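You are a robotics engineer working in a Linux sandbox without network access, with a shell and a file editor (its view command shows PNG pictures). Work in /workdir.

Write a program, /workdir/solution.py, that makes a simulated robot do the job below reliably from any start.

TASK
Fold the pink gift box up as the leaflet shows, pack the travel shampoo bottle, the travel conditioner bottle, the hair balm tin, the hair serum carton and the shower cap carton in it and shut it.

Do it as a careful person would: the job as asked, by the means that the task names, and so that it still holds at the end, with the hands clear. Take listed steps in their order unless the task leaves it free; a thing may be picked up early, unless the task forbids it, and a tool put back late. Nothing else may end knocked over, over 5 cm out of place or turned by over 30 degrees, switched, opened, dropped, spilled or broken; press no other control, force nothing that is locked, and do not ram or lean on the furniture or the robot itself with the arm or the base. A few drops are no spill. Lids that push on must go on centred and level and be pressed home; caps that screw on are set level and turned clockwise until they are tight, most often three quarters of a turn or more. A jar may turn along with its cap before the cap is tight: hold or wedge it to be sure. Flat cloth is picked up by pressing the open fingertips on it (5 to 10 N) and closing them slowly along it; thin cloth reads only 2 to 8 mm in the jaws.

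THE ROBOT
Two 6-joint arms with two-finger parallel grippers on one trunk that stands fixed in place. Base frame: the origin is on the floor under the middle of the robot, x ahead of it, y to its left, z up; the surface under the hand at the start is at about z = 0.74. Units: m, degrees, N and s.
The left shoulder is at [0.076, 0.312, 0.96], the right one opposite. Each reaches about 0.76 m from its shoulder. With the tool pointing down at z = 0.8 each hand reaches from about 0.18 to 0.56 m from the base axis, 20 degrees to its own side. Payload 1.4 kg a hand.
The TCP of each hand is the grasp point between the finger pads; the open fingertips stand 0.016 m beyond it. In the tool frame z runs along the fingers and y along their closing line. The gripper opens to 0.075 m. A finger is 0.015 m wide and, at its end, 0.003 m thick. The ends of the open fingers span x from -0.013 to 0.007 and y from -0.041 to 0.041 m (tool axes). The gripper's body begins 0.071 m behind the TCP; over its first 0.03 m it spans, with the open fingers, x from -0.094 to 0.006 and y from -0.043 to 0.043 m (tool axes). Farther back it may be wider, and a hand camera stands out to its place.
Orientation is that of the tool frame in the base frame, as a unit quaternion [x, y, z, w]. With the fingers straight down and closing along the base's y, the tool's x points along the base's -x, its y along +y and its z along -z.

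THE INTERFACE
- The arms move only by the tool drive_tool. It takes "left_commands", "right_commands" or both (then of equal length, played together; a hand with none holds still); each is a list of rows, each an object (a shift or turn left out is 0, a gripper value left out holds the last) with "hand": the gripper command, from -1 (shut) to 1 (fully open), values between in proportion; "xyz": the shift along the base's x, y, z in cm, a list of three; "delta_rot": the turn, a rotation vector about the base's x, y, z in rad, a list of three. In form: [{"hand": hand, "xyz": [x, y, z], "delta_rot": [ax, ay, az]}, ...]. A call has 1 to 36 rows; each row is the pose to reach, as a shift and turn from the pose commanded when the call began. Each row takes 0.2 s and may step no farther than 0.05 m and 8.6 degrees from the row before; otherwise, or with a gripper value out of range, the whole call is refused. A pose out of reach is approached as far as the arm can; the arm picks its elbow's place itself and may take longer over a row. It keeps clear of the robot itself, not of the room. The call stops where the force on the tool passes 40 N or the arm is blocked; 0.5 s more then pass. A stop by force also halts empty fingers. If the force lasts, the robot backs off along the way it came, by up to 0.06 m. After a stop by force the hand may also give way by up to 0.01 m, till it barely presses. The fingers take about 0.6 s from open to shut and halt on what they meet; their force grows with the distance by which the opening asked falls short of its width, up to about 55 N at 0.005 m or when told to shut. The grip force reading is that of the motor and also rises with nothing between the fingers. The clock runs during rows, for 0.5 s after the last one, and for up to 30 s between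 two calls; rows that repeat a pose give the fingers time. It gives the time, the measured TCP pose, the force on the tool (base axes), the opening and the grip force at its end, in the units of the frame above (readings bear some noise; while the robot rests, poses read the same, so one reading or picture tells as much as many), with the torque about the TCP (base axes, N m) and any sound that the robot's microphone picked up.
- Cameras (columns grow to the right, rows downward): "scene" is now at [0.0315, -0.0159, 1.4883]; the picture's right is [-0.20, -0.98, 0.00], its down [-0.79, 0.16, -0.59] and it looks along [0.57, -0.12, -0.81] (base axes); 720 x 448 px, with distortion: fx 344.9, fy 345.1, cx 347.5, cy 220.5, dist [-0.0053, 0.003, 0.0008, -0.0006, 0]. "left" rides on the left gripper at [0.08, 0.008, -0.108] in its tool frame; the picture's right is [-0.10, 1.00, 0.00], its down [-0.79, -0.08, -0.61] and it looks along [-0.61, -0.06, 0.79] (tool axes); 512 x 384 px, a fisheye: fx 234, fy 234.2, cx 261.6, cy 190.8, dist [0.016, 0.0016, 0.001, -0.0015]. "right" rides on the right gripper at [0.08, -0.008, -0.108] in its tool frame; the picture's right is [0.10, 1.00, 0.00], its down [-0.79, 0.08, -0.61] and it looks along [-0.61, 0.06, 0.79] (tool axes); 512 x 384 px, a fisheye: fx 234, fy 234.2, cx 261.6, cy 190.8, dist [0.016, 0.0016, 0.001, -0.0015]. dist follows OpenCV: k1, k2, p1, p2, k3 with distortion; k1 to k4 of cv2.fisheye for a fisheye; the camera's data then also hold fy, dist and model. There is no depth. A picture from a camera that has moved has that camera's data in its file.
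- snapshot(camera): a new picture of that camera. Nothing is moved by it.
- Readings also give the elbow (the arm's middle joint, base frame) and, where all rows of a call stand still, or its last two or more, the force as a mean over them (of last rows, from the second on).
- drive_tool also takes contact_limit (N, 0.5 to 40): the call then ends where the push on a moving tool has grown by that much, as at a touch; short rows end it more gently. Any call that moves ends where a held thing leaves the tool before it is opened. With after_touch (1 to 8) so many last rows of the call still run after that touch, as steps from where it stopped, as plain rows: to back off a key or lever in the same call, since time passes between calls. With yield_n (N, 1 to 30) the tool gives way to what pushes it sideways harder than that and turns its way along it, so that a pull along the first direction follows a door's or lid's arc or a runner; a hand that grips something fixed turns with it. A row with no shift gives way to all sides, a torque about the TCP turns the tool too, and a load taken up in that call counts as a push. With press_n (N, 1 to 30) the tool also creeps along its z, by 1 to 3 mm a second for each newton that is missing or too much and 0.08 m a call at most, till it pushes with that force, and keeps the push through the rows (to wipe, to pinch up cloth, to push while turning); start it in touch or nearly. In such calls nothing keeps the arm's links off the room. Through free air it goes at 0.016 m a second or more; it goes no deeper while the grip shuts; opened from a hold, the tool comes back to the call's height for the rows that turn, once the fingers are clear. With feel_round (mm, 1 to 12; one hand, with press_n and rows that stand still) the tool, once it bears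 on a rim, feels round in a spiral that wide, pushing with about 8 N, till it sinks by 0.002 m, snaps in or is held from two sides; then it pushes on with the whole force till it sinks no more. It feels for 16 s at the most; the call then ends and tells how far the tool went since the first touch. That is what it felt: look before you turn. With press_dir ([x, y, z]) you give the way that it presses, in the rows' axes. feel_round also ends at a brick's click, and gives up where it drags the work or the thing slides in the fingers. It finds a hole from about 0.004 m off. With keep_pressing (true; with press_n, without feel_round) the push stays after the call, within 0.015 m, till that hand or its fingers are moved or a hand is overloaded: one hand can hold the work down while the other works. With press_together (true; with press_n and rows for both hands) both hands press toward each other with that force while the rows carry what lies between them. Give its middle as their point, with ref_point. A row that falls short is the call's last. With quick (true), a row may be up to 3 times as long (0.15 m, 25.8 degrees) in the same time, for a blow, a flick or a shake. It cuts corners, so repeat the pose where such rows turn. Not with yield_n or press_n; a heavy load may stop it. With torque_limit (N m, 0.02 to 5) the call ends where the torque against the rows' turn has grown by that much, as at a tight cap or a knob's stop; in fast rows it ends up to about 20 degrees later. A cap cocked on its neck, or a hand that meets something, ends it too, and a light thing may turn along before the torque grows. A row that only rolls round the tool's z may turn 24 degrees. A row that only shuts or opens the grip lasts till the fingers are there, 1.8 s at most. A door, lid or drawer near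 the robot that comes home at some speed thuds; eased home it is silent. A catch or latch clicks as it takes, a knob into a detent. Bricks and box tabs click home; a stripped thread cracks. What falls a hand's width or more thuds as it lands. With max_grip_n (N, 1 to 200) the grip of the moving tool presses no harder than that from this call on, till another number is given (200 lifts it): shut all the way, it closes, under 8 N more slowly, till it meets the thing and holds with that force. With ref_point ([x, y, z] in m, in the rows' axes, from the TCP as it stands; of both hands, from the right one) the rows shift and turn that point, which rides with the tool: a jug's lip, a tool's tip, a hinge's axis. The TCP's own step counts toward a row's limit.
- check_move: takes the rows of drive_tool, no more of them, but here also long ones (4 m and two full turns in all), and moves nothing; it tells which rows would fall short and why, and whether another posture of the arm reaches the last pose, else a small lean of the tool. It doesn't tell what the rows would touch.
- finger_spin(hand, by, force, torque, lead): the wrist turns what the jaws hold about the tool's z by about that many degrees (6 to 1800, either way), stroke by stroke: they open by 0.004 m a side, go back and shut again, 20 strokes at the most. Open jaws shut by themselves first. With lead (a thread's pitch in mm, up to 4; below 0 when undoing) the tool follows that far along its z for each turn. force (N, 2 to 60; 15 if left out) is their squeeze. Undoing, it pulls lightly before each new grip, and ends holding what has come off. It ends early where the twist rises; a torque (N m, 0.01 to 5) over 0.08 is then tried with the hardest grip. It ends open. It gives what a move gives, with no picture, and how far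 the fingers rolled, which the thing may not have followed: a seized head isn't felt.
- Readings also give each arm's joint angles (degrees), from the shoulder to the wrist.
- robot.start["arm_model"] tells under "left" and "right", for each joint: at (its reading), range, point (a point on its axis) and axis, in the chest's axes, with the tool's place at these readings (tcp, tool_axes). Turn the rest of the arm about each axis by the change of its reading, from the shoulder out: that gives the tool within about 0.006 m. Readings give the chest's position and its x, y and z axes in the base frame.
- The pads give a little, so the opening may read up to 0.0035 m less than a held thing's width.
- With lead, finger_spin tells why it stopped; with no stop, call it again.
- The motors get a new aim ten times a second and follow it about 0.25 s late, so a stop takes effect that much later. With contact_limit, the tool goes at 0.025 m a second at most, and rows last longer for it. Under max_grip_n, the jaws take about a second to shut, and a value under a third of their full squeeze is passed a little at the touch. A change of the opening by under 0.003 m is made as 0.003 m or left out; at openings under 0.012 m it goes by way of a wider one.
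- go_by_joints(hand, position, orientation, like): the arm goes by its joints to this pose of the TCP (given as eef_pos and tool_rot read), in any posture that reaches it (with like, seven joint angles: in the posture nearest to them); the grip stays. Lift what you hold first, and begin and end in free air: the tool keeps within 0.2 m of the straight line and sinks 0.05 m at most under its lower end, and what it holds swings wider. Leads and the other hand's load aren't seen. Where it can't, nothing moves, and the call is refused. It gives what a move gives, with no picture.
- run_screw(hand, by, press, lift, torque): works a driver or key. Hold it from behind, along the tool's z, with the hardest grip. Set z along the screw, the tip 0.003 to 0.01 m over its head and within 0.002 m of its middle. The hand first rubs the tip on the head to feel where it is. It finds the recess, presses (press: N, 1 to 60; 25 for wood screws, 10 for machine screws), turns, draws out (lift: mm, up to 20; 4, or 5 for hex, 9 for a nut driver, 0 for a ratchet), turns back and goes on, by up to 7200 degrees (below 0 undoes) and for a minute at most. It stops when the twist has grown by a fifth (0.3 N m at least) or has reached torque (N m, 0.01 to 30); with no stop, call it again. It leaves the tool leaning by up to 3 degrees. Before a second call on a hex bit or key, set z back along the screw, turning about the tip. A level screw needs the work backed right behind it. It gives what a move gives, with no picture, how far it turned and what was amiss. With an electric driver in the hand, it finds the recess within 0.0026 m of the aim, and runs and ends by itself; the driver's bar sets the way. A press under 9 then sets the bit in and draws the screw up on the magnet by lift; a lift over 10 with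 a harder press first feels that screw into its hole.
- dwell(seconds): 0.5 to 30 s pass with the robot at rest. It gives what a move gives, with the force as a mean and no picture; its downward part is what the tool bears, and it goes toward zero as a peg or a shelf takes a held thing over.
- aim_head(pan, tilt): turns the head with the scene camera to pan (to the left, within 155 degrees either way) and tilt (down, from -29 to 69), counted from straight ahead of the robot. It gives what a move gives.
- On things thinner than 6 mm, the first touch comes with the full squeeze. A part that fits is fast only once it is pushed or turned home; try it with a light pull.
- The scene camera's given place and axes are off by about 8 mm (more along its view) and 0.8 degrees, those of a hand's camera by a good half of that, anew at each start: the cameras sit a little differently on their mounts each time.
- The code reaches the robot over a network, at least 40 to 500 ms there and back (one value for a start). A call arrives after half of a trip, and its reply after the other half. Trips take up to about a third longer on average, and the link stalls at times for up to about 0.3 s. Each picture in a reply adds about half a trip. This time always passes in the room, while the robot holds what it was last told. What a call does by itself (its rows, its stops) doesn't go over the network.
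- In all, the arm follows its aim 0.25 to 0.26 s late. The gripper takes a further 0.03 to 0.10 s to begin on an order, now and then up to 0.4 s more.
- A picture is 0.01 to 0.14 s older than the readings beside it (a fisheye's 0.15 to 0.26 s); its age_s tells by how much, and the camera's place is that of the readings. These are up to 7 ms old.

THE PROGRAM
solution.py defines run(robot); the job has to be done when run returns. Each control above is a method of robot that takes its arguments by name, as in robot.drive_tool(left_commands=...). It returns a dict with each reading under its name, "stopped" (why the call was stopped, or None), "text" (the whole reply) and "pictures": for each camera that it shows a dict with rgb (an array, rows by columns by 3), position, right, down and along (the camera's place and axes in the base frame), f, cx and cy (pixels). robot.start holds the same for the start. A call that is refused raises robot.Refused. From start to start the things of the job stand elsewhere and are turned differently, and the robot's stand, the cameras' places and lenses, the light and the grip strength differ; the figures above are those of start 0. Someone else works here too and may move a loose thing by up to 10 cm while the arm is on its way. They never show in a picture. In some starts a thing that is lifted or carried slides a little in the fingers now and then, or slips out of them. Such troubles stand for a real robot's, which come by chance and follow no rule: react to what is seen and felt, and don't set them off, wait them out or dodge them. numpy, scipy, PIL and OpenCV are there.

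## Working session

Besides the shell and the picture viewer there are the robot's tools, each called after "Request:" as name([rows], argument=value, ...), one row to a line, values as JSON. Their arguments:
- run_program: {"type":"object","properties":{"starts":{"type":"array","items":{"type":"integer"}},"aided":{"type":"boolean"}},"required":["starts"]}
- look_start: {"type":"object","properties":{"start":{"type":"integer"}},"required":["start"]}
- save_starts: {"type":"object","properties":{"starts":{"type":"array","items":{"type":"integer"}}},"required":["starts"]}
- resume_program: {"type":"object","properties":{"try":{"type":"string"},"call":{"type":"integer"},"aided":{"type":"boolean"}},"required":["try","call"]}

Start 0 reads:
time: 0.0
left_eef_pos: [0.244, 0.4828, 0.9999]
left_tool_rot: [-0.001, 1.0, 0.006, 0.0]
left_contact_force: [-0.5, 0.4, 1.0]
left_torque: [0.02, 0.0, 0.0]
left_opening: 0.075
left_grasp_force: 0.0
left_joint angles: [-38.4, 4.1, 0.0, 95.9, 79.6, 90.5, -38.4]
left_elbow: [0.0899, 0.3241, 1.2231]
right_eef_pos: [0.2657, -0.0629, 0.9773]
right_tool_rot: [-0.001, 1.0, -0.001, 0.001]
right_contact_force: [-0.3, 0.1, 0.0]
right_torque: [-0.01, -0.01, -0.03]
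right_opening: 0.075
right_grasp_force: 0.1
right_joint angles: [43.6, 15.9, 0.0, 87.0, 77.1, 90.1, 43.5]
right_elbow: [0.127, -0.236, 1.2141]
chest position: [0.0002, -0.0001, 0.9598]
chest axes: [[1.0, 0.0, 0.0], [0.0, 1.0, 0.0], [0.0, 0.0, 1.0]]
head pan, tilt: [-11.6, 54.1]
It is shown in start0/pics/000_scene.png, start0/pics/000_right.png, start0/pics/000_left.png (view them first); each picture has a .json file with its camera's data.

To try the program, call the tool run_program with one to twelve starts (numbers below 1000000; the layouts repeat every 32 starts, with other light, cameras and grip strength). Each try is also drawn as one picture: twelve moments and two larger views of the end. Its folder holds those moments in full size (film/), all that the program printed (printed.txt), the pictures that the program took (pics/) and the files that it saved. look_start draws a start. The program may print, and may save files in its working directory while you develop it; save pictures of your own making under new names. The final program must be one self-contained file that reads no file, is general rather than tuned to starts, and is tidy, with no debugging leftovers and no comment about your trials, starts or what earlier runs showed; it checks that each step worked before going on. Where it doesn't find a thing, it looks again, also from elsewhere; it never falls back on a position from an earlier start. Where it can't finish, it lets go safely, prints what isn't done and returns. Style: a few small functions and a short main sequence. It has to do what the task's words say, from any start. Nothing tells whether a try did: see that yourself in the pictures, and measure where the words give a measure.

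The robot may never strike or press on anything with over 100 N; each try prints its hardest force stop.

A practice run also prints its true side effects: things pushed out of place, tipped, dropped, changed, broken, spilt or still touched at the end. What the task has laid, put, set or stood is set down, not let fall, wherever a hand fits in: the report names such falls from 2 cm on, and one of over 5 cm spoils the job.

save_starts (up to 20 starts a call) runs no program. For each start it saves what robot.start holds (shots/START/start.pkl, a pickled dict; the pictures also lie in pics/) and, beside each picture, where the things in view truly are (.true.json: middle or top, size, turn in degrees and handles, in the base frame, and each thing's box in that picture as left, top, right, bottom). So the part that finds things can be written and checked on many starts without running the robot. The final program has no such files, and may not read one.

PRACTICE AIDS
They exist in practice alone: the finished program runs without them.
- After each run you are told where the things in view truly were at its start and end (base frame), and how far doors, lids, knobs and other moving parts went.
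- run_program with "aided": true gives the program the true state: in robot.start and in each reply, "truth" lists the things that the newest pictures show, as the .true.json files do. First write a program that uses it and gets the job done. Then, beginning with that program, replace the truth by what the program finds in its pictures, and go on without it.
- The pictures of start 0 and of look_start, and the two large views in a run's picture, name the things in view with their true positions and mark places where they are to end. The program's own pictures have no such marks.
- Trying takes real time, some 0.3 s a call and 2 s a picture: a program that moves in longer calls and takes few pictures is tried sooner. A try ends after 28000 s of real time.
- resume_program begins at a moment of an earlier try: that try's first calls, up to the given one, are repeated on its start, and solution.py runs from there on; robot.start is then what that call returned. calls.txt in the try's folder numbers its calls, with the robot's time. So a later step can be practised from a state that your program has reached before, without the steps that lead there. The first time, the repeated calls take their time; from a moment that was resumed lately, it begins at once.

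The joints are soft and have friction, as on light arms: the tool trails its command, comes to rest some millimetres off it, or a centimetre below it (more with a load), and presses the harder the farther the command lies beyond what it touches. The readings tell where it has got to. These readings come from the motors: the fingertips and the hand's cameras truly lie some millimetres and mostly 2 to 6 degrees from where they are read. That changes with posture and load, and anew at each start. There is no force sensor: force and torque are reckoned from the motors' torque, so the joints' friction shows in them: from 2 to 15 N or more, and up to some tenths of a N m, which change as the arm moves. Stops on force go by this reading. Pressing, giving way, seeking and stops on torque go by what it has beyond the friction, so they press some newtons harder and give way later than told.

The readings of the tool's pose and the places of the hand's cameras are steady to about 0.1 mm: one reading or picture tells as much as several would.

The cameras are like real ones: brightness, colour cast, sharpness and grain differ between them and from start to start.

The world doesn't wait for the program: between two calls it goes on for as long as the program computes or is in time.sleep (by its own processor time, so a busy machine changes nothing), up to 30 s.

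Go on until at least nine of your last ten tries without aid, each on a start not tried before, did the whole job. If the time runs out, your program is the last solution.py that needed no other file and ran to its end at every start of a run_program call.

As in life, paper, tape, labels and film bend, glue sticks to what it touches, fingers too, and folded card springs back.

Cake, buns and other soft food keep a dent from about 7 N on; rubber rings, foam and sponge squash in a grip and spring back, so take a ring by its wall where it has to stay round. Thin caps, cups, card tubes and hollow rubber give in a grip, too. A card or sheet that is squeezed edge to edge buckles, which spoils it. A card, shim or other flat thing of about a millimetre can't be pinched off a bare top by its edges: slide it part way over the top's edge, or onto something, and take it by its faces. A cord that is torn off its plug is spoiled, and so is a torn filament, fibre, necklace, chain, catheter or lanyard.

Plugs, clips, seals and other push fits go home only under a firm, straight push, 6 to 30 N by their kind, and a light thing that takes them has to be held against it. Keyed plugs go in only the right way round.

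```bash
cd /workdir; ls -laR . | head -50; cat start0/pics/*.json; nproc; free -g; python3 -V
```

```text
.:
total 16
drwxr-xr-x  4 agent agent 4096 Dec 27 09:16 .
drwxr-xr-x 22 root  root  4096 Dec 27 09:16 ..
drwxr-xr-x  2 agent agent 4096 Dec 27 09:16 pics
drwxr-xr-x  3 agent agent 4096 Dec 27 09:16 start0

./pics:
total 8
drwxr-xr-x 2 agent agent 4096 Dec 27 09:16 .
drwxr-xr-x 4 agent agent 4096 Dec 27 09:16 ..

./start0:
total 12
drwxr-xr-x 3 agent agent 4096 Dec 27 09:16 .
drwxr-xr-x 4 agent agent 4096 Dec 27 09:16 ..
drwxr-xr-x 2 agent agent 4096 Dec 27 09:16 pics

./start0/pics:
total 1124
drwxr-xr-x 2 agent agent   4096 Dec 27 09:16 .
drwxr-xr-x 3 agent agent   4096 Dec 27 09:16 ..
-rw-r--r-- 1 agent agent    272 Jan  1  1970 000_left.json
-rw-r--r-- 1 agent agent 314489 Jan  1  1970 000_left.png
-rw-r--r-- 1 agent agent    270 Jan  1  1970 000_right.json
-rw-r--r-- 1 agent agent 272648 Jan  1  1970 000_right.png
-rw-r--r-- 1 agent agent    278 Jan  1  1970 000_scene.json
-rw-r--r-- 1 agent agent 538117 Jan  1  1970 000_scene.png
{"position": [0.1636, 0.4895, 1.1076], "right": [0.0963, 0.9953, 0.0122], "down": [0.7873, -0.0837, 0.6109], "along": [0.609, -0.0492, -0.7916], "f": 234.0, "cx": 261.6, "cy": 190.8, "fy": 234.2, "dist": [0.016, 0.0016, 0.001, -0.0015], "model": "fisheye", "age_s": 0.218}{"position": [0.1861, -0.0712, 1.0851], "right": [-0.0999, 0.995, -0.0006], "down": [0.786, 0.0793, 0.6132], "along": [0.6102, 0.0608, -0.79], "f": 234.0, "cx": 261.6, "cy": 190.8, "fy": 234.2, "dist": [0.016, 0.0016, 0.001, -0.0015], "model": "fisheye", "age_s": 0.189}{"position": [0.0315, -0.0159, 1.4883], "right": [-0.2007, -0.9797, 0.0], "down": [-0.7936, 0.1626, -0.5863], "along": [0.5744, -0.1177, -0.8101], "f": 344.9, "cx": 347.5, "cy": 220.5, "fy": 345.1, "dist":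 [-0.0053, 0.003, 0.0008, -0.0006, 0], "model": "radial", "age_s": 0.025}2
               total        used        free      shared  buff/cache   available
Mem:               3           0           3           0           0           3
Swap:              0           0           0
Python 3.13.15
```

View /workdir/start0/pics/000_scene.png

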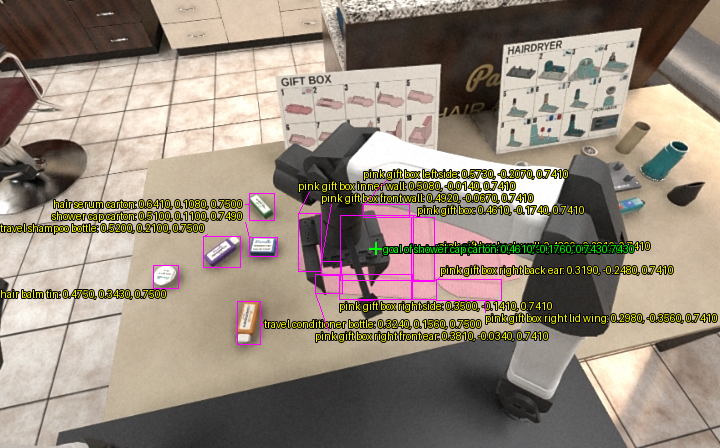

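View /workdir/start0/pics/000_right.png

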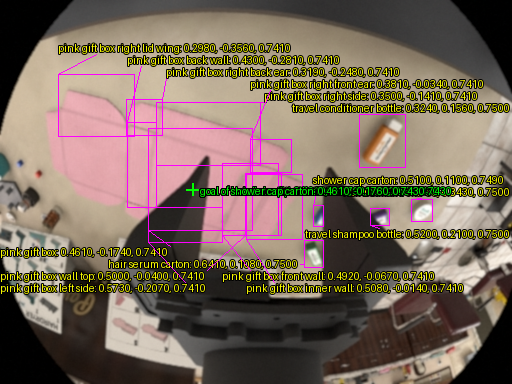

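View /workdir/start0/pics/000_left.png

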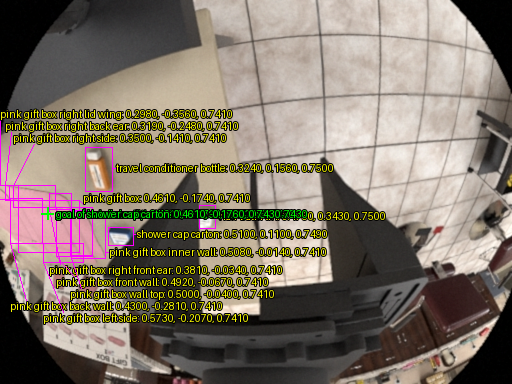

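Request:
save_starts(starts=[0,1,2,3,4,5,6,7,8,9,10,11,12,13,14,15])

```text
shots/0: start.pkl, pics/000_scene.true.json, pics/000_right.true.json, pics/000_left.true.json
shots/1: start.pkl, pics/000_scene.true.json, pics/000_right.true.json, pics/000_left.true.json
shots/2: start.pkl, pics/000_scene.true.json, pics/000_right.true.json, pics/000_left.true.json
shots/3: start.pkl, pics/000_scene.true.json, pics/000_right.true.json, pics/000_left.true.json
shots/4: start.pkl, pics/000_scene.true.json, pics/000_right.true.json, pics/000_left.true.json
shots/5: start.pkl, pics/000_scene.true.json, pics/000_right.true.json, pics/000_left.true.json
shots/6: start.pkl, pics/000_scene.true.json, pics/000_right.true.json, pics/000_left.true.json
shots/7: start.pkl, pics/000_scene.true.json, pics/000_right.true.json, pics/000_left.true.json
shots/8: start.pkl, pics/000_scene.true.json, pics/000_right.true.json, pics/000_left.true.json
shots/9: start.pkl, pics/000_scene.true.json, pics/000_right.true.json, pics/000_left.true.json
shots/10: start.pkl, pics/000_scene.true.json, pics/000_right.true.json, pics/000_left.true.json
shots/11: start.pkl, pics/000_scene.true.json, pics/000_right.true.json, pics/000_left.true.json
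shots/12: start.pkl, pics/000_scene.true.json, pics/000_right.true.json, pics/000_left.true.json
shots/13: start.pkl, pics/000_scene.true.json, pics/000_right.true.json, pics/000_left.true.json
shots/14: start.pkl, pics/000_scene.true.json, pics/000_right.true.json, pics/000_left.true.json
shots/15: start.pkl, pics/000_scene.true.json, pics/000_right.true.json, pics/000_left.true.json
```

Request:
look_start(start=1)

```text
time: 0.0
left_eef_pos: [0.3492, 0.4968, 0.9505]
left_tool_rot: [0.0, 1.0, 0.007, 0.002]
left_contact_force: [-0.5, 0.0, 1.2]
left_torque: [0.01, -0.01, 0.01]
left_opening: 0.0749
left_grasp_force: 0.1
left_joint angles: [-30.3, 25.2, 0.0, 80.3, 73.9, 90.6, -30.3]
left_elbow: [0.1738, 0.367, 1.1989]
right_eef_pos: [0.2957, -0.1554, 1.01]
right_tool_rot: [0.001, 1.0, 0.001, 0.0]
right_contact_force: [0.0, -0.6, 0.5]
right_torque: [0.01, -0.02, -0.03]
right_opening: 0.0749
right_grasp_force: 0.1
right_joint angles: [27.3, 9.7, 0.0, 87.3, 83.0, 89.9, 27.4]
right_elbow: [0.117, -0.27, 1.2201]
chest position: [-0.0, -0.0001, 0.96]
chest axes: [[1.0, 0.0, 0.0], [0.0, 1.0, 0.0], [0.0, 0.0, 1.0]]
head pan, tilt: [-19.0, 63.5]
pictures: runs/002_start1/pics/000_scene.png, runs/002_start1/pics/000_right.png, runs/002_start1/pics/000_left.png
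```

```bash
cd /workdir; ls -R shots/0 runs; cat shots/0/pics/000_scene.true.json; echo; python3 -c "
import pickle
d=pickle.load(open('shots/0/start.pkl','rb'))
for k,v in d.items():
    if k=='pictures':
        for c,p in v.items(): print(c,{a:(b if a!='rgb' else b.shape) for a,b in p.items()})
    else: print(k,v)
"; pip list 2>/dev/null
```

```text
runs:
002_start1

runs/002_start1:
pics

runs/002_start1/pics:
000_left.json
000_left.png
000_right.json
000_right.png
000_scene.json
000_scene.png

shots/0:
pics
start.pkl

shots/0/pics:
000_left.json
000_left.png
000_left.true.json
000_right.json
000_right.png
000_right.true.json
000_scene.json
000_scene.png
000_scene.true.json
{"time_s": 0.0, "things": [{"name": "pink gift box", "centre": [0.461, -0.174, 0.741], "size": [0.183, 0.173, 0.003], "yaw": 164.0, "tilt": 0, "foot_top_z": [0.74, 0.743], "box": [340, 215, 413, 280]}, {"name": "travel shampoo bottle", "centre": [0.52, 0.21, 0.75], "size": [0.09, 0.036, 0.02], "yaw": -56.0, "tilt": 0, "foot_top_z": [0.74, 0.76], "box": [203, 236, 240, 267]}, {"name": "pink gift box inside", "top": [0.461, -0.176, 0.743], "size": [0.156, 0.136], "yaw": 164.0}, {"name": "travel conditioner bottle", "centre": [0.324, 0.156, 0.75], "size": [0.09, 0.036, 0.02], "yaw": 165.0, "tilt": 0, "foot_top_z": [0.74, 0.76], "box": [237, 301, 260, 344]}, {"name": "hair balm tin", "centre": [0.475, 0.343, 0.75], "size": [0.051, 0.051, 0.02], "yaw": 72.0, "tilt": 0, "foot_top_z": [0.74, 0.76], "box": [153, 265, 178, 288]}, {"name": "hair serum carton", "centre": [0.641, 0.108, 0.75], "size": [0.078, 0.026, 0.021], "yaw": 29.0, "tilt": 0, "foot_top_z": [0.74, 0.761], "box": [249, 193, 274, 220]}, {"name": "shower cap carton", "centre": [0.51, 0.11, 0.749], "size": [0.06, 0.042, 0.019], "yaw": -103.0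, "tilt": 0, "foot_top_z": [0.74, 0.759], "box": [249, 237, 277, 256]}, {"name": "pink gift box right side", "centre": [0.35, -0.141, 0.741], "moves": "turns", "axis": [0.28, 0.96, 0.0], "pivot": [0.373, -0.148, 0.741], "now": 0.0, "shut_open": [90.0, 0.0], "box": [339, 274, 412, 299]}, {"name": "pink gift box right front ear", "centre": [0.381, -0.034, 0.741], "handles": [[0.392, -0.013, 0.741]], "moves": "turns", "axis": [0.96, -0.28, 0.0], "pivot": [0.373, -0.061, 0.741], "now": -0.0, "shut_open": [90.0, 0.0], "box": [315, 274, 342, 293]}, {"name": "pink gift box right back ear", "centre": [0.319, -0.248, 0.741], "handles": [[0.317, -0.269, 0.741]], "moves": "turns", "axis": [-0.96, 0.28, 0.0], "pivot": [0.326, -0.221, 0.741], "now": 0.0, "shut_open": [90.0, 0.0], "box": [411, 280, 436, 299]}, {"name": "pink gift box front wall", "centre": [0.492, -0.067, 0.741], "moves": "turns", "axis": [0.96, -0.28, 0.0], "pivot": [0.486, -0.091, 0.741], "now": -0.0, "shut_open": [90.0, 0.0], "box": [321, 261, 341, 275]}, {"name": "pink gift box wall top", "centre": [0.5, -0.04, 0.741], "moves": "turns", "axis": [0.96, -0.28, 0.0], "pivot": [0.499, -0.044, 0.741], "now": -0.0, "shut_open": [90.0, 0.0]}, {"name": "pink gift box inner wall", "centre": [0.508, -0.014, 0.741], "handles": [[0.512, 0.001, 0.741]], "moves": "turns", "axis": [0.96, -0.28, 0.0], "pivot": [0.501, -0.037, 0.741], "now": 0.0, "shut_open": [90.0, 0.0], "box": [298, 213, 321, 271]}, {"name": "pink gift box back wall", "centre": [0.43, -0.281, 0.741], "moves": "turns", "axis": [-0.96, 0.28, 0.0], "pivot": [0.437, -0.257, 0.741], "now": -0.0, "shut_open": [90.0, 0.0], "box": [411, 217, 434, 281]}, {"name": "pink gift box right lid wing", "centre": [0.298, -0.356, 0.741], "handles": [[0.281, -0.363, 0.741]], "moves":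 "turns", "axis": [0.28, 0.96, 0.0], "pivot": [0.317, -0.358, 0.741], "now": 0.0, "shut_open": [90.0, 0.0], "box": [436, 279, 501, 300]}, {"name": "pink gift box left side", "centre": [0.573, -0.207, 0.741], "moves": "turns", "axis": [-0.28, -0.96, 0.0], "pivot": [0.549, -0.2, 0.741], "now": 0.0, "shut_open": [90.0, 0.0], "box": [363, 204, 409, 217]}]}
stopped None
text time: 0.0
left_eef_pos: [0.244, 0.4828, 0.9999]
left_tool_rot: [-0.001, 1.0, 0.006, 0.0]
left_contact_force: [-0.5, 0.4, 1.0]
left_torque: [0.02, 0.0, 0.0]
left_opening: 0.075
left_grasp_force: 0.0
left_joint angles: [-38.4, 4.1, 0.0, 95.9, 79.6, 90.5, -38.4]
left_elbow: [0.0899, 0.3241, 1.2231]
right_eef_pos: [0.2657, -0.0629, 0.9773]
right_tool_rot: [-0.001, 1.0, -0.001, 0.001]
right_contact_force: [-0.3, 0.1, 0.0]
right_torque: [-0.01, -0.01, -0.03]
right_opening: 0.075
right_grasp_force: 0.1
right_joint angles: [43.6, 15.9, 0.0, 87.0, 77.1, 90.1, 43.5]
right_elbow: [0.127, -0.236, 1.2141]
chest position: [0.0002, -0.0001, 0.9598]
chest axes: [[1.0, 0.0, 0.0], [0.0, 1.0, 0.0], [0.0, 0.0, 1.0]]
head pan, tilt: [-11.6, 54.1]
time 0.0
left_eef_pos [0.244, 0.4828, 0.9999]
left_tool_rot [-0.001, 1.0, 0.006, 0.0]
left_contact_force [-0.5, 0.4, 1.0]
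left_torque [0.02, 0.0, 0.0]
left_opening 0.075
left_grasp_force 0.0
left_joint angles [-38.4, 4.1, 0.0, 95.9, 79.6, 90.5, -38.4]
left_elbow [0.0899, 0.3241, 1.2231]
right_eef_pos [0.2657, -0.0629, 0.9773]
right_tool_rot [-0.001, 1.0, -0.001, 0.001]
right_contact_force [-0.3, 0.1, 0.0]
right_torque [-0.01, -0.01, -0.03]
right_opening 0.075
right_grasp_force 0.1
right_joint angles [43.6, 15.9, 0.0, 87.0, 77.1, 90.1, 43.5]
right_elbow [0.127, -0.236, 1.2141]
chest position [0.0002, -0.0001, 0.9598]
chest axes [[1.0, 0.0, 0.0], [0.0, 1.0, 0.0], [0.0, 0.0, 1.0]]
head pan, tilt [-11.6, 54.1]
scene {'position': array([ 0.0315, -0.0159,  1.4883]), 'right': array([-0.2007, -0.9797,  0.    ]), 'down': array([-0.7936,  0.1626, -0.5863]), 'along': array([ 0.5744, -0.1177, -0.8101]), 'f': 344.9, 'cx': 347.5, 'cy': 220.5, 'fy': 345.1, 'dist': array([-0.0053,  0.003 ,  0.0008, -0.0006,  0.    ]), 'model': 'radial', 'age_s': 0.025, 'rgb': (448, 720, 3)}
right {'position': array([ 0.1861, -0.0712,  1.0851]), 'right': array([-9.99e-02,  9.95e-01, -6.00e-04]), 'down': array([0.786 , 0.0793, 0.6132]), 'along': array([ 0.6102,  0.0608, -0.79  ]), 'f': 234.0, 'cx': 261.6, 'cy': 190.8, 'fy': 234.2, 'dist': array([ 0.016 ,  0.0016,  0.001 , -0.0015]), 'model': 'fisheye', 'age_s': 0.189, 'rgb': (384, 512, 3)}
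left {'position': array([0.1636, 0.4895, 1.1076]), 'right': array([0.0963, 0.9953, 0.0122]), 'down': array([ 0.7873, -0.0837,  0.6109]), 'along': array([ 0.609 , -0.0492, -0.7916]), 'f': 234.0, 'cx': 261.6, 'cy': 190.8, 'fy': 234.2, 'dist': array([ 0.016 ,  0.0016,  0.001 , -0.0015]), 'model': 'fisheye', 'age_s': 0.218, 'rgb': (384, 512, 3)}
arm_model {'left': {'at': [-38.41, 4.05, 0.0, 95.89, 79.65, 90.53, -38.36], 'range': [[-148.0, 173.0], [-88.0, 118.0], [0.0, 0.0], [2.0, 175.0], [-88.0, 88.0], [2.0, 178.0], [-118.0, 118.0]], 'point': [[0.06, 0.3, -0.0409], [0.0757, 0.3124, 0.0], [0.0757, 0.3124, 0.0], [0.0903, 0.324, 0.2633], [0.2875, 0.4804, 0.2801], [0.3189, 0.5053, 0.2064], [0.2879, 0.4811, 0.1708]], 'axis': [[0.0, 0.0, -1.0], [-0.6213, 0.7835, 0.0], [0.0, 0.0, 0.0], [-0.6213, 0.7835, 0.0], [-0.6213, 0.7835, 0.0], [0.7835, 0.6213, 0.0071], [0.0002, -0.0117, 0.9999]], 'slides': [False, False, False, False, False, False, False], 'tcp': [0.2439, 0.4826, 0.0399], 'tool_axes': [[-1.0, -0.001, 0.0001], [-0.001, 0.9999, 0.0117], [-0.0002, 0.0117, -0.9999]]}, 'right': {'at': [43.58, 15.92, 0.0, 86.98, 77.1, 90.1, 43.47], 'range': [[-148.0, 173.0], [-88.0, 118.0], [0.0, 0.0], [2.0, 175.0], [-88.0, 88.0], [2.0, 178.0], [-118.0, 118.0]], 'point': [[0.06, -0.3, -0.0409], [0.0745, -0.2862, 0.0], [0.0745, -0.2862, 0.0], [0.1269, -0.2363, 0.2539], [0.3096, -0.0624, 0.2577], [0.3383, -0.0352, 0.1837], [0.3097, -0.0625, 0.1484]], 'axis': [[0.0, 0.0, 1.0], [-0.6894, 0.7244, 0.0], [0.0, 0.0, 0.0], [-0.6894, 0.7244, 0.0], [-0.6894, 0.7244, 0.0], [-0.7244, -0.6894, -0.0001], [0.0013, -0.0013, -1.0]], 'slides': [False, False, False, False, False, False, False], 'tcp': [0.2659, -0.0627, 0.0173], 'tool_axes': [[-1.0, -0.002, -0.0013], [-0.002, 1.0, -0.0013], [0.0013, -0.0013, -1.0]]}}
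```

View /workdir/runs/002_start1/pics/000_scene.png

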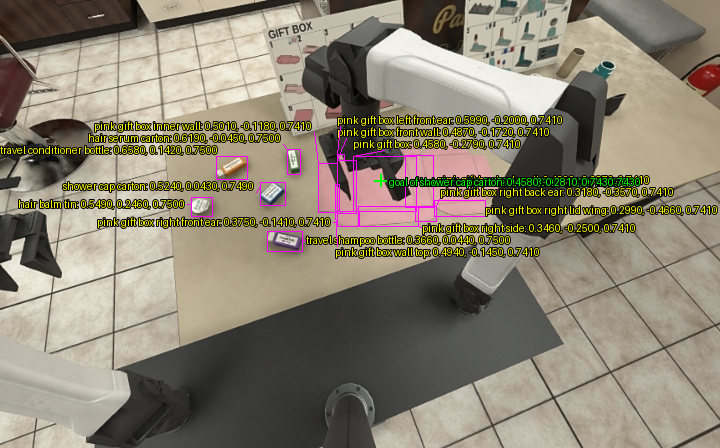

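Request:
save_starts(starts=[16,17,18,19,20,21,22,23,24,25,26,27,28,29,30,31])

```text
shots/16: start.pkl, pics/000_scene.true.json, pics/000_right.true.json, pics/000_left.true.json
shots/17: start.pkl, pics/000_scene.true.json, pics/000_right.true.json, pics/000_left.true.json
shots/18: start.pkl, pics/000_scene.true.json, pics/000_right.true.json, pics/000_left.true.json
shots/19: start.pkl, pics/000_scene.true.json, pics/000_right.true.json, pics/000_left.true.json
shots/20: start.pkl, pics/000_scene.true.json, pics/000_right.true.json, pics/000_left.true.json
shots/21: start.pkl, pics/000_scene.true.json, pics/000_right.true.json, pics/000_left.true.json
shots/22: start.pkl, pics/000_scene.true.json, pics/000_right.true.json, pics/000_left.true.json
shots/23: start.pkl, pics/000_scene.true.json, pics/000_right.true.json, pics/000_left.true.json
shots/24: start.pkl, pics/000_scene.true.json, pics/000_right.true.json, pics/000_left.true.json
shots/25: start.pkl, pics/000_scene.true.json, pics/000_right.true.json, pics/000_left.true.json
shots/26: start.pkl, pics/000_scene.true.json, pics/000_right.true.json, pics/000_left.true.json
shots/27: start.pkl, pics/000_scene.true.json, pics/000_right.true.json, pics/000_left.true.json
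shots/28: start.pkl, pics/000_scene.true.json, pics/000_right.true.json, pics/000_left.true.json
shots/29: start.pkl, pics/000_scene.true.json, pics/000_right.true.json, pics/000_left.true.json
shots/30: start.pkl, pics/000_scene.true.json, pics/000_right.true.json, pics/000_left.true.json
shots/31: start.pkl, pics/000_scene.true.json, pics/000_right.true.json, pics/000_left.true.json
```

```bash
cd /workdir; mkdir -p tmp; cat > tab.py <<'E'
import json,pickle,numpy as np
from PIL import Image
for s in range(32):
    T={}
    for c in ['scene','right','left']:
        for t in json.load(open(f'shots/{s}/pics/000_{c}.true.json'))['things']: T[t['name']]=t
    d=pickle.load(open(f'shots/{s}/start.pkl','rb'))
    b=T.get('pink gift box')
    print(s,b['centre'],b['size'],b['yaw'],T.get('pink gift box inside',{}).get('size'),'|',' '.join(f"{n.split()[1][:4]}({t['centre'][0]:.2f},{t['centre'][1]:.2f},{t['yaw']:.0f})" for n,t in T.items() if 'pink' not in n))
for k in range(2):
    im=Image.new('RGB',(480*4,299*4))
    for i in range(16):
        d=pickle.load(open(f'shots/{i+16*k}/start.pkl','rb'))
        im.paste(Image.fromarray(d['pictures']['scene']['rgb']).resize((480,299)),(480*(i%4),299*(i//4)))
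    im.save(f'tmp/sheet{k}.png')
E
python3 tab.py
```

```text
0 [0.461, -0.174, 0.741] [0.183, 0.173, 0.003] 164.0 [0.156, 0.136] | sham(0.52,0.21,-56) cond(0.32,0.16,165) balm(0.47,0.34,72) seru(0.64,0.11,29) cap(0.51,0.11,-103)
1 [0.458, -0.279, 0.741] [0.183, 0.173, 0.003] 165.0 [0.156, 0.136] | sham(0.37,0.04,57) cond(0.66,0.14,110) balm(0.55,0.25,-28) seru(0.62,-0.04,175) cap(0.52,0.04,123)
2 [0.405, -0.216, 0.741] [0.183, 0.173, 0.003] -142.0 [0.156, 0.136] | sham(0.41,0.05,-15) cond(0.40,0.15,-165) balm(0.52,0.05,54) seru(0.62,-0.03,170) cap(0.55,0.18,145)
3 [0.466, -0.191, 0.741] [0.183, 0.173, 0.003] -169.0 [0.156, 0.136] | sham(0.43,0.16,-39) cond(0.26,0.09,-95) balm(0.32,0.22,-7) seru(0.61,0.06,-70) cap(0.56,0.26,174)
4 [0.412, -0.222, 0.741] [0.183, 0.173, 0.003] 160.0 [0.156, 0.136] | sham(0.32,0.18,-129) cond(0.48,0.04,-62) balm(0.43,0.20,29) seru(0.59,0.08,-118) cap(0.59,0.20,-88)
5 [0.428, -0.12, 0.741] [0.183, 0.173, 0.003] 155.0 [0.156, 0.136] | sham(0.53,0.15,101) cond(0.28,0.18,168) balm(0.60,0.31,-132) seru(0.61,0.11,29) cap(0.42,0.27,-170)
6 [0.472, -0.173, 0.741] [0.183, 0.173, 0.003] 157.0 [0.156, 0.136] | sham(0.32,0.09,-132) cond(0.45,0.17,110) balm(0.56,0.07,-35) seru(0.53,0.24,-124) cap(0.34,0.20,4)
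7 [0.495, -0.25, 0.741] [0.183, 0.173, 0.003] -155.0 [0.156, 0.136] | sham(0.56,0.14,-31) cond(0.62,0.24,-167) balm(0.43,0.16,21) seru(0.68,0.06,117) cap(0.57,-0.01,136)
8 [0.465, -0.19, 0.741] [0.183, 0.173, 0.003] -168.0 [0.156, 0.136] | sham(0.54,0.07,-33) cond(0.39,0.11,5) balm(0.37,0.21,-166) seru(0.67,0.05,102) cap(0.59,0.21,61)
9 [0.459, -0.259, 0.741] [0.183, 0.173, 0.003] 171.0 [0.156, 0.136] | sham(0.48,0.02,14) cond(0.29,0.04,-62) balm(0.38,0.11,84) seru(0.50,0.23,-154) cap(0.63,0.14,-52)
10 [0.489, -0.312, 0.741] [0.183, 0.173, 0.003] 152.0 [0.156, 0.136] | sham(0.45,-0.05,-75) cond(0.55,0.00,-87) balm(0.49,0.15,-98) seru(0.70,0.04,-93) cap(0.60,0.10,19)
11 [0.382, -0.1, 0.741] [0.183, 0.173, 0.003] 149.0 [0.156, 0.136] | sham(0.54,0.13,162) cond(0.29,0.15,92) balm(0.66,0.28,15) seru(0.48,0.28,-10) cap(0.67,0.17,-123)
12 [0.487, -0.28, 0.741] [0.183, 0.173, 0.003] -177.0 [0.156, 0.136] | sham(0.41,-0.04,-32) cond(0.39,0.12,-26) balm(0.48,0.19,82) seru(0.67,-0.02,142) cap(0.51,0.02,129)
13 [0.484, -0.276, 0.741] [0.183, 0.173, 0.003] 157.0 [0.156, 0.136] | sham(0.39,-0.02,43) cond(0.42,0.14,98) balm(0.54,0.18,43) seru(0.59,-0.04,-30) cap(0.71,0.11,37)
14 [0.409, -0.271, 0.741] [0.183, 0.173, 0.003] 148.0 [0.156, 0.136] | sham(0.42,0.20,23) cond(0.32,-0.00,92) balm(0.56,0.17,41) seru(0.41,-0.01,-168) cap(0.64,0.03,20)
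15 [0.514, -0.231, 0.741] [0.183, 0.173, 0.003] 172.0 [0.156, 0.136] | sham(0.67,0.04,-154) cond(0.60,0.18,174) balm(0.43,0.18,86) seru(0.53,0.09,117) cap(0.41,0.05,-159)
16 [0.504, -0.108, 0.741] [0.183, 0.173, 0.003] 160.0 [0.156, 0.136] | sham(0.46,0.32,10) cond(0.70,0.22,-111) balm(0.39,0.14,-99) seru(0.62,0.26,-64) cap(0.59,0.39,41)
17 [0.484, -0.224, 0.741] [0.183, 0.173, 0.003] 172.0 [0.156, 0.136] | sham(0.48,0.02,-31) cond(0.53,0.26,-114) balm(0.52,0.14,138) seru(0.63,0.09,8) cap(0.26,0.07,-82)
18 [0.5, -0.284, 0.741] [0.183, 0.173, 0.003] -164.0 [0.156, 0.136] | sham(0.32,-0.05,116) cond(0.61,0.12,144) balm(0.48,0.20,111) seru(0.58,0.04,2) cap(0.39,0.12,-111)
19 [0.49, -0.18, 0.741] [0.183, 0.173, 0.003] 164.0 [0.156, 0.136] | sham(0.31,0.21,-133) cond(0.50,0.09,-84) balm(0.45,0.30,131) seru(0.38,0.07,-89) cap(0.62,0.20,163)
20 [0.503, -0.195, 0.741] [0.183, 0.173, 0.003] 172.0 [0.156, 0.136] | sham(0.49,0.10,112) cond(0.32,0.00,42) balm(0.40,0.17,123) seru(0.55,0.28,-47) cap(0.59,0.12,-99)
21 [0.467, -0.285, 0.741] [0.183, 0.173, 0.003] 167.0 [0.156, 0.136] | sham(0.56,0.06,8) cond(0.43,0.07,130) balm(0.41,0.20,51) seru(0.70,0.06,-34) cap(0.34,-0.03,-147)
22 [0.528, -0.155, 0.741] [0.183, 0.173, 0.003] 155.0 [0.156, 0.136] | sham(0.70,0.08,-99) cond(0.57,0.26,-105) balm(0.62,0.10,-78) seru(0.43,0.16,124) cap(0.69,0.19,27)
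23 [0.457, -0.138, 0.741] [0.183, 0.173, 0.003] 163.0 [0.156, 0.136] | sham(0.45,0.11,-1) cond(0.49,0.42,103) balm(0.35,0.11,-131) seru(0.38,0.29,-22) cap(0.63,0.26,89)
24 [0.488, -0.088, 0.741] [0.183, 0.173, 0.003] -168.0 [0.156, 0.136] | sham(0.40,0.32,-12) cond(0.55,0.22,-33) balm(0.42,0.22,-152) seru(0.31,0.15,105) cap(0.51,0.39,-101)
25 [0.42, -0.226, 0.741] [0.183, 0.173, 0.003] -170.0 [0.156, 0.136] | sham(0.53,0.18,-164) cond(0.41,0.10,170) balm(0.65,0.04,47) seru(0.57,0.09,123) cap(0.30,0.04,12)
26 [0.485, -0.272, 0.741] [0.183, 0.173, 0.003] 169.0 [0.156, 0.136] | sham(0.43,0.20,-108) cond(0.35,-0.03,-61) balm(0.54,0.13,-162) seru(0.60,-0.03,-69) cap(0.48,0.03,-34)
27 [0.422, -0.27, 0.741] [0.183, 0.173, 0.003] -150.0 [0.156, 0.136] | sham(0.49,0.26,70) cond(0.36,-0.01,53) balm(0.49,0.02,101) seru(0.55,0.10,166) cap(0.64,0.05,0)
28 [0.5, -0.082, 0.741] [0.183, 0.173, 0.003] 167.0 [0.156, 0.136] | sham(0.38,0.19,159) cond(0.67,0.24,-77) balm(0.55,0.40,-109) seru(0.52,0.28,-86) cap(0.40,0.30,161)
29 [0.499, -0.244, 0.741] [0.183, 0.173, 0.003] 173.0 [0.156, 0.136] | sham(0.60,-0.02,-11) cond(0.46,0.06,-16) balm(0.54,0.21,12) seru(0.58,0.10,-79) cap(0.74,0.05,101)
30 [0.509, -0.245, 0.741] [0.183, 0.173, 0.003] 167.0 [0.156, 0.136] | sham(0.49,0.08,-23) cond(0.44,0.18,180) balm(0.40,-0.01,-110) seru(0.70,0.10,-103) cap(0.61,0.07,36)
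31 [0.547, -0.227, 0.741] [0.183, 0.173, 0.003] 164.0 [0.156, 0.136] | sham(0.47,0.01,82) cond(0.37,0.03,42) balm(0.44,0.16,-141) seru(0.63,0.00,-70) cap(0.53,0.23,139)
```

View /workdir/tmp/sheet0.png

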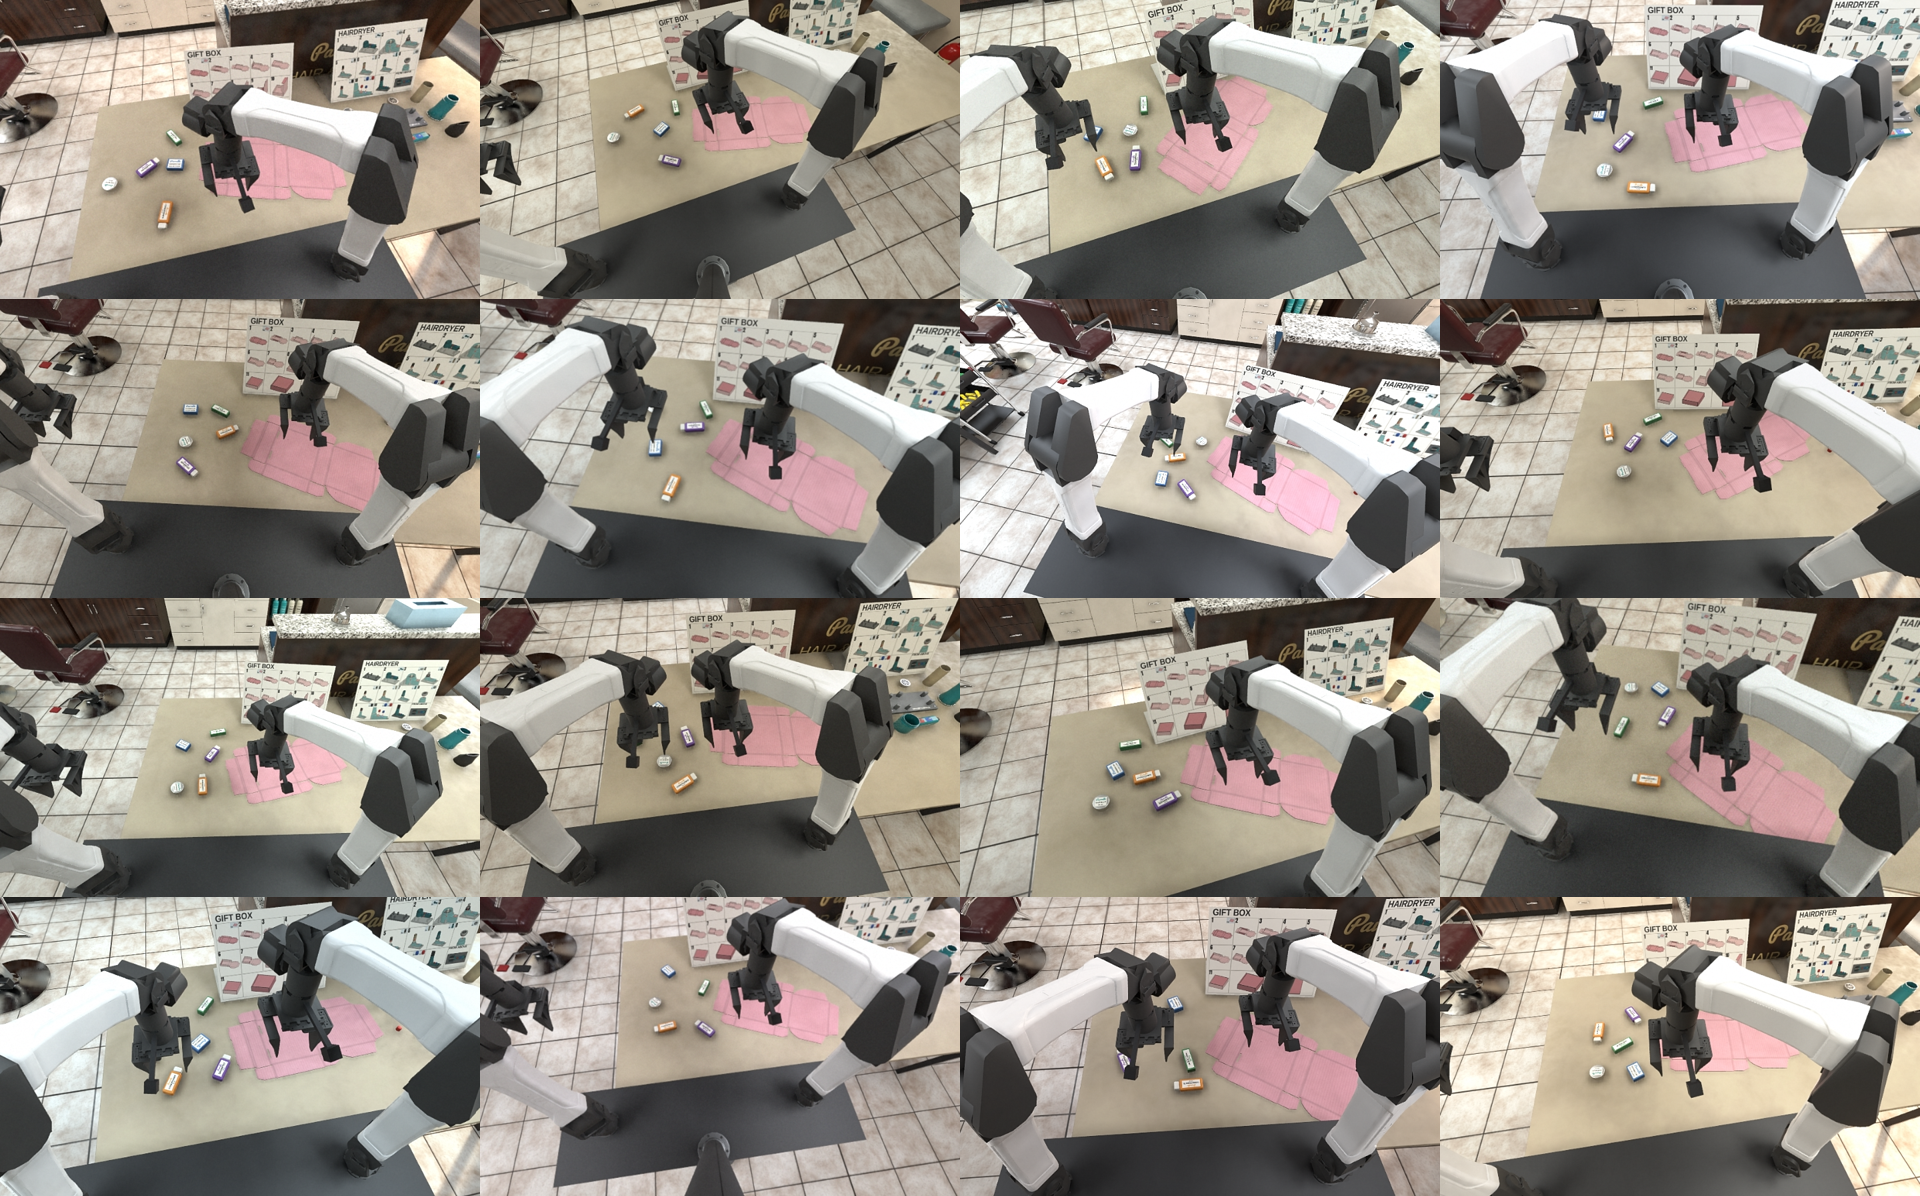

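View /workdir/tmp/sheet1.png

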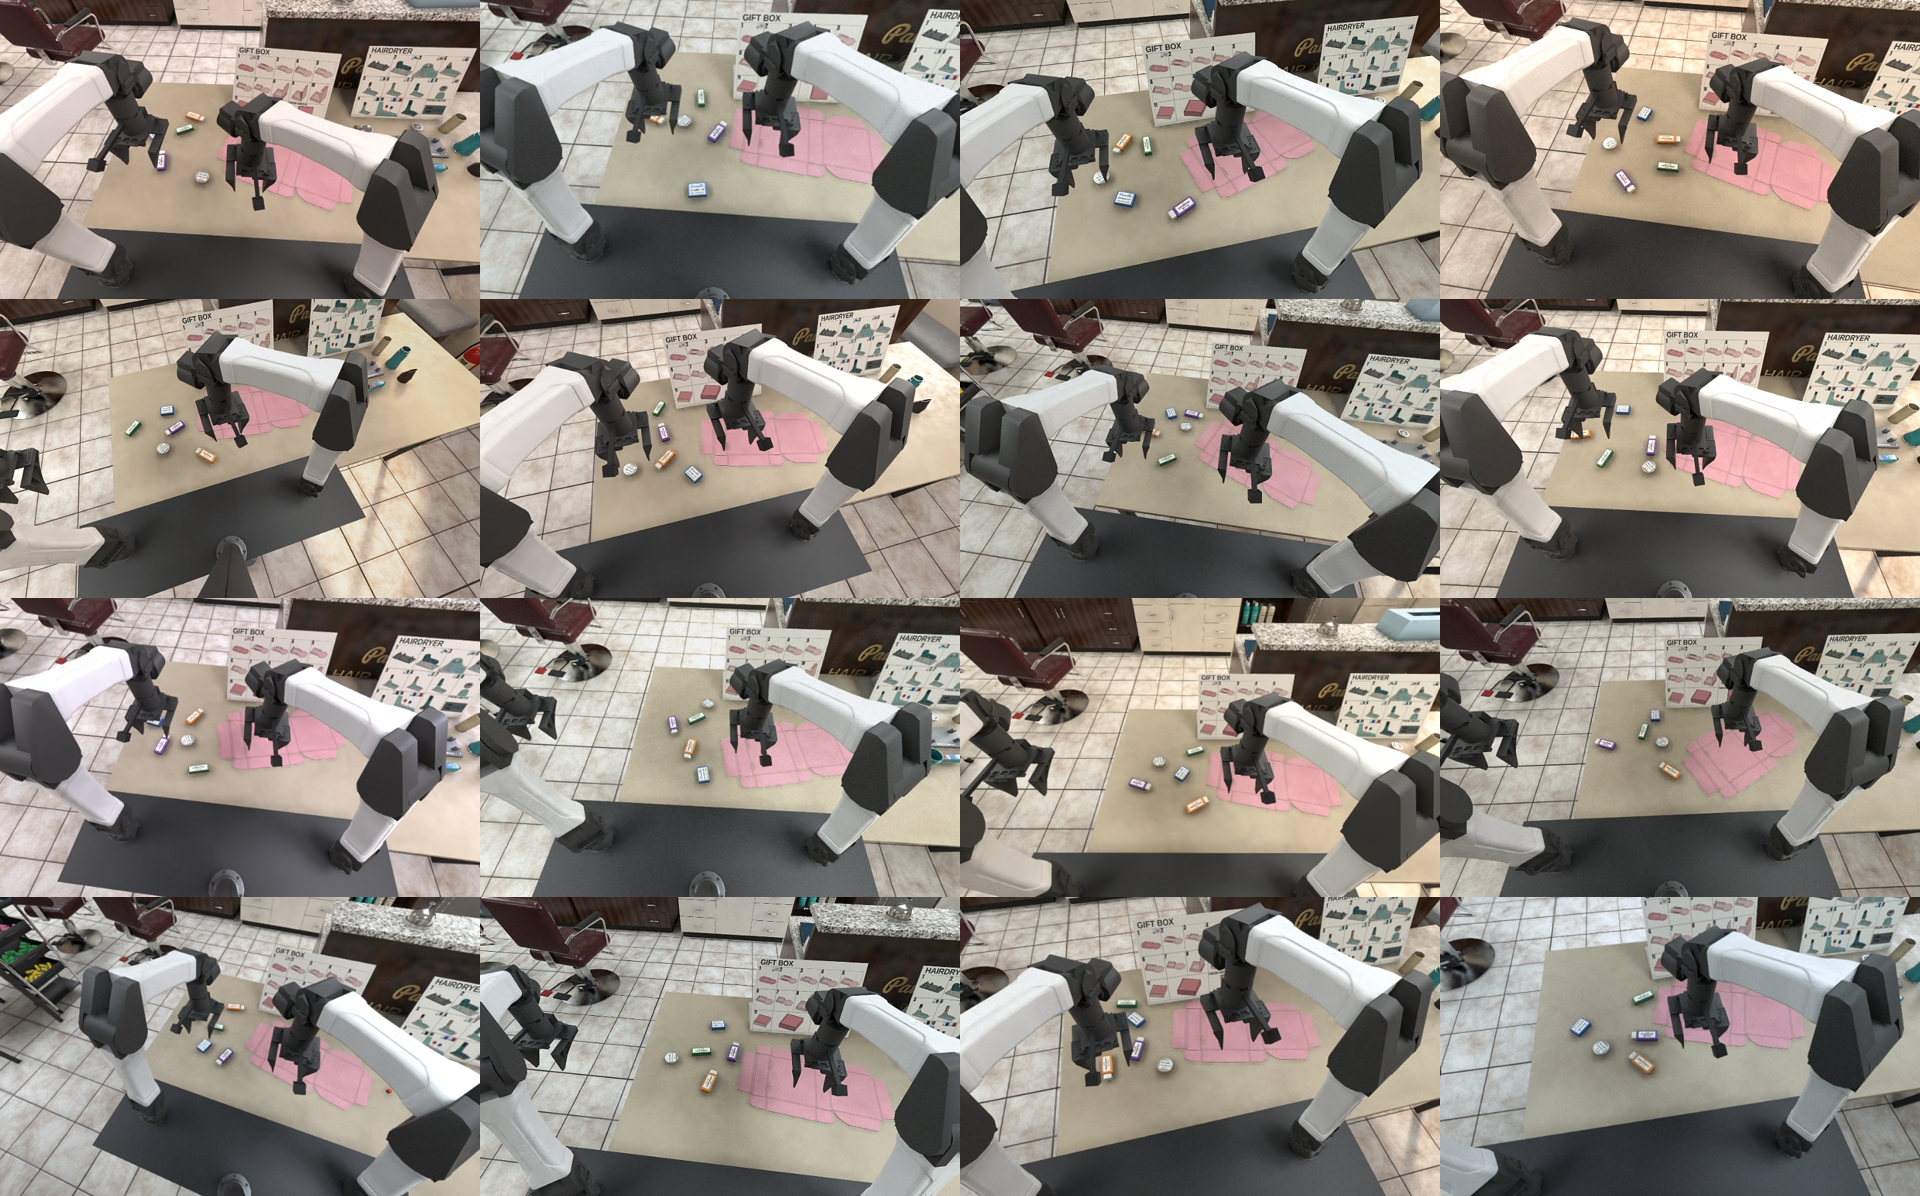

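```bash
cd /workdir; cat > parts.py <<'E'
import json,pickle,numpy as np,collections
P=collections.defaultdict(list)
for s in range(32):
    T={}
    for c in ['scene','right','left']:
        for t in json.load(open(f'shots/{s}/pics/000_{c}.true.json'))['things']: T[t['name']]=t
    b=T['pink gift box']; a=np.radians(b['yaw']-180); c=np.array(b['centre'][:2])
    R=np.array([[np.cos(a),np.sin(a)],[-np.sin(a),np.cos(a)]])
    for n,t in T.items():
        if 'pivot' in t:
            P[n].append(np.r_[R@(np.array(t['centre'][:2])-c),R@(np.array(t['pivot'][:2])-c),R@np.array(t['axis'][:2]),R@(np.array(t['handles'][0][:2])-c) if 'handles' in t else [0,0],t['shut_open']])
        if n=='pink gift box inside': P[n].append(R@(np.array(t['top'][:2])-c))
        if 'pink' not in n: P[n].append(t['size'])
np.set_printoptions(precision=4,suppress=True,linewidth=200)
for n,v in P.items(): print(n,len(v),np.mean(v,0))
E
python3 parts.py
cat > solution.py <<'E'
import numpy as np
from scipy.spatial.transform import Rotation as Rot
def rot(yaw=0,pitch=0):
    return Rot.from_euler('z',yaw,degrees=True)*Rot.from_euler('y',-pitch,degrees=True)*Rot.from_quat([0,1,0,0])
def run(robot):
    print({k:v for k,v in robot.start.items() if k=='truth'})
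    r=robot.go_by_joints(hand='right',position=[0.25,-0.55,1.0],orientation=list(rot(0,0).as_quat()))
    print(r['text'])
    r=robot.aim_head(pan=-15,tilt=52); print(r['text'],r['pictures'].keys())
    r=robot.snapshot(camera='scene'); print(r['text'])
    for p,y,pi in [([0.52,-0.17,0.98],0,0),([0.6,-0.15,0.92],0,35),([0.62,-0.10,0.86],0,50),([0.62,-0.2,0.86],0,50),([0.45,-0.25,0.95],0,-20)]:
        try:
            r=robot.go_by_joints(hand='right',position=p,orientation=list(rot(y,pi).as_quat()))
            print(r['text'])
            r=robot.snapshot(camera='right')
        except robot.Refused as e: print('refused',e)
    r=robot.drive_tool(right_commands=[{'hand':-1,'xyz':[0,0,1]}]*4)
    print(r['text'],r.keys(),r['pictures'].keys())
E
```

```text
travel shampoo bottle 32 [0.09  0.036 0.02 ]
pink gift box inside 32 [-0.0001 -0.0015]
travel conditioner bottle 32 [0.09  0.036 0.02 ]
hair balm tin 32 [0.051 0.051 0.02 ]
hair serum carton 32 [0.078 0.026 0.021]
shower cap carton 32 [0.06  0.042 0.019]
pink gift box right side 32 [-0.1162  0.0002 -0.0915  0.0001  0.0012  1.0008  0.      0.     90.      0.    ]
pink gift box right front ear 32 [-0.1161  0.1126 -0.1167  0.0833  1.0008 -0.0012 -0.1117  0.1353 90.      0.    ]
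pink gift box right back ear 32 [-0.1161 -0.1106 -0.1168 -0.0831 -1.0008  0.0012 -0.1118 -0.1316 90.      0.    ]
pink gift box front wall 32 [ 0.      0.1114 -0.0001  0.0867  1.0008 -0.0012  0.      0.     90.      0.    ]
pink gift box wall top 32 [ 0.      0.1392  0.      0.1357  1.0008 -0.0012  0.      0.     90.      0.    ]
pink gift box inner wall 32 [-0.      0.1667  0.      0.1425  1.0008 -0.0012  0.      0.1827 90.      0.    ]
pink gift box back wall 31 [-0.     -0.1112 -0.0001 -0.0866 -1.0008  0.0009  0.      0.     90.      0.    ]
pink gift box right lid wing 18 [-0.1064 -0.2204 -0.0873 -0.2172  0.0025  0.9998 -0.1203 -0.2315 90.      0.    ]
pink gift box left side 19 [ 0.1161  0.      0.0915  0.0002 -0.0002 -1.0009  0.      0.     90.      0.    ]
pink gift box left front ear 16 [ 0.1158  0.1128  0.1166  0.0834  1.0015  0.0013  0.1059  0.1353 90.      0.    ]
pink gift box lid 8 [-0.0002 -0.2171 -0.0002 -0.1356 -1.001   0.0022  0.      0.     90.      0.    ]
```

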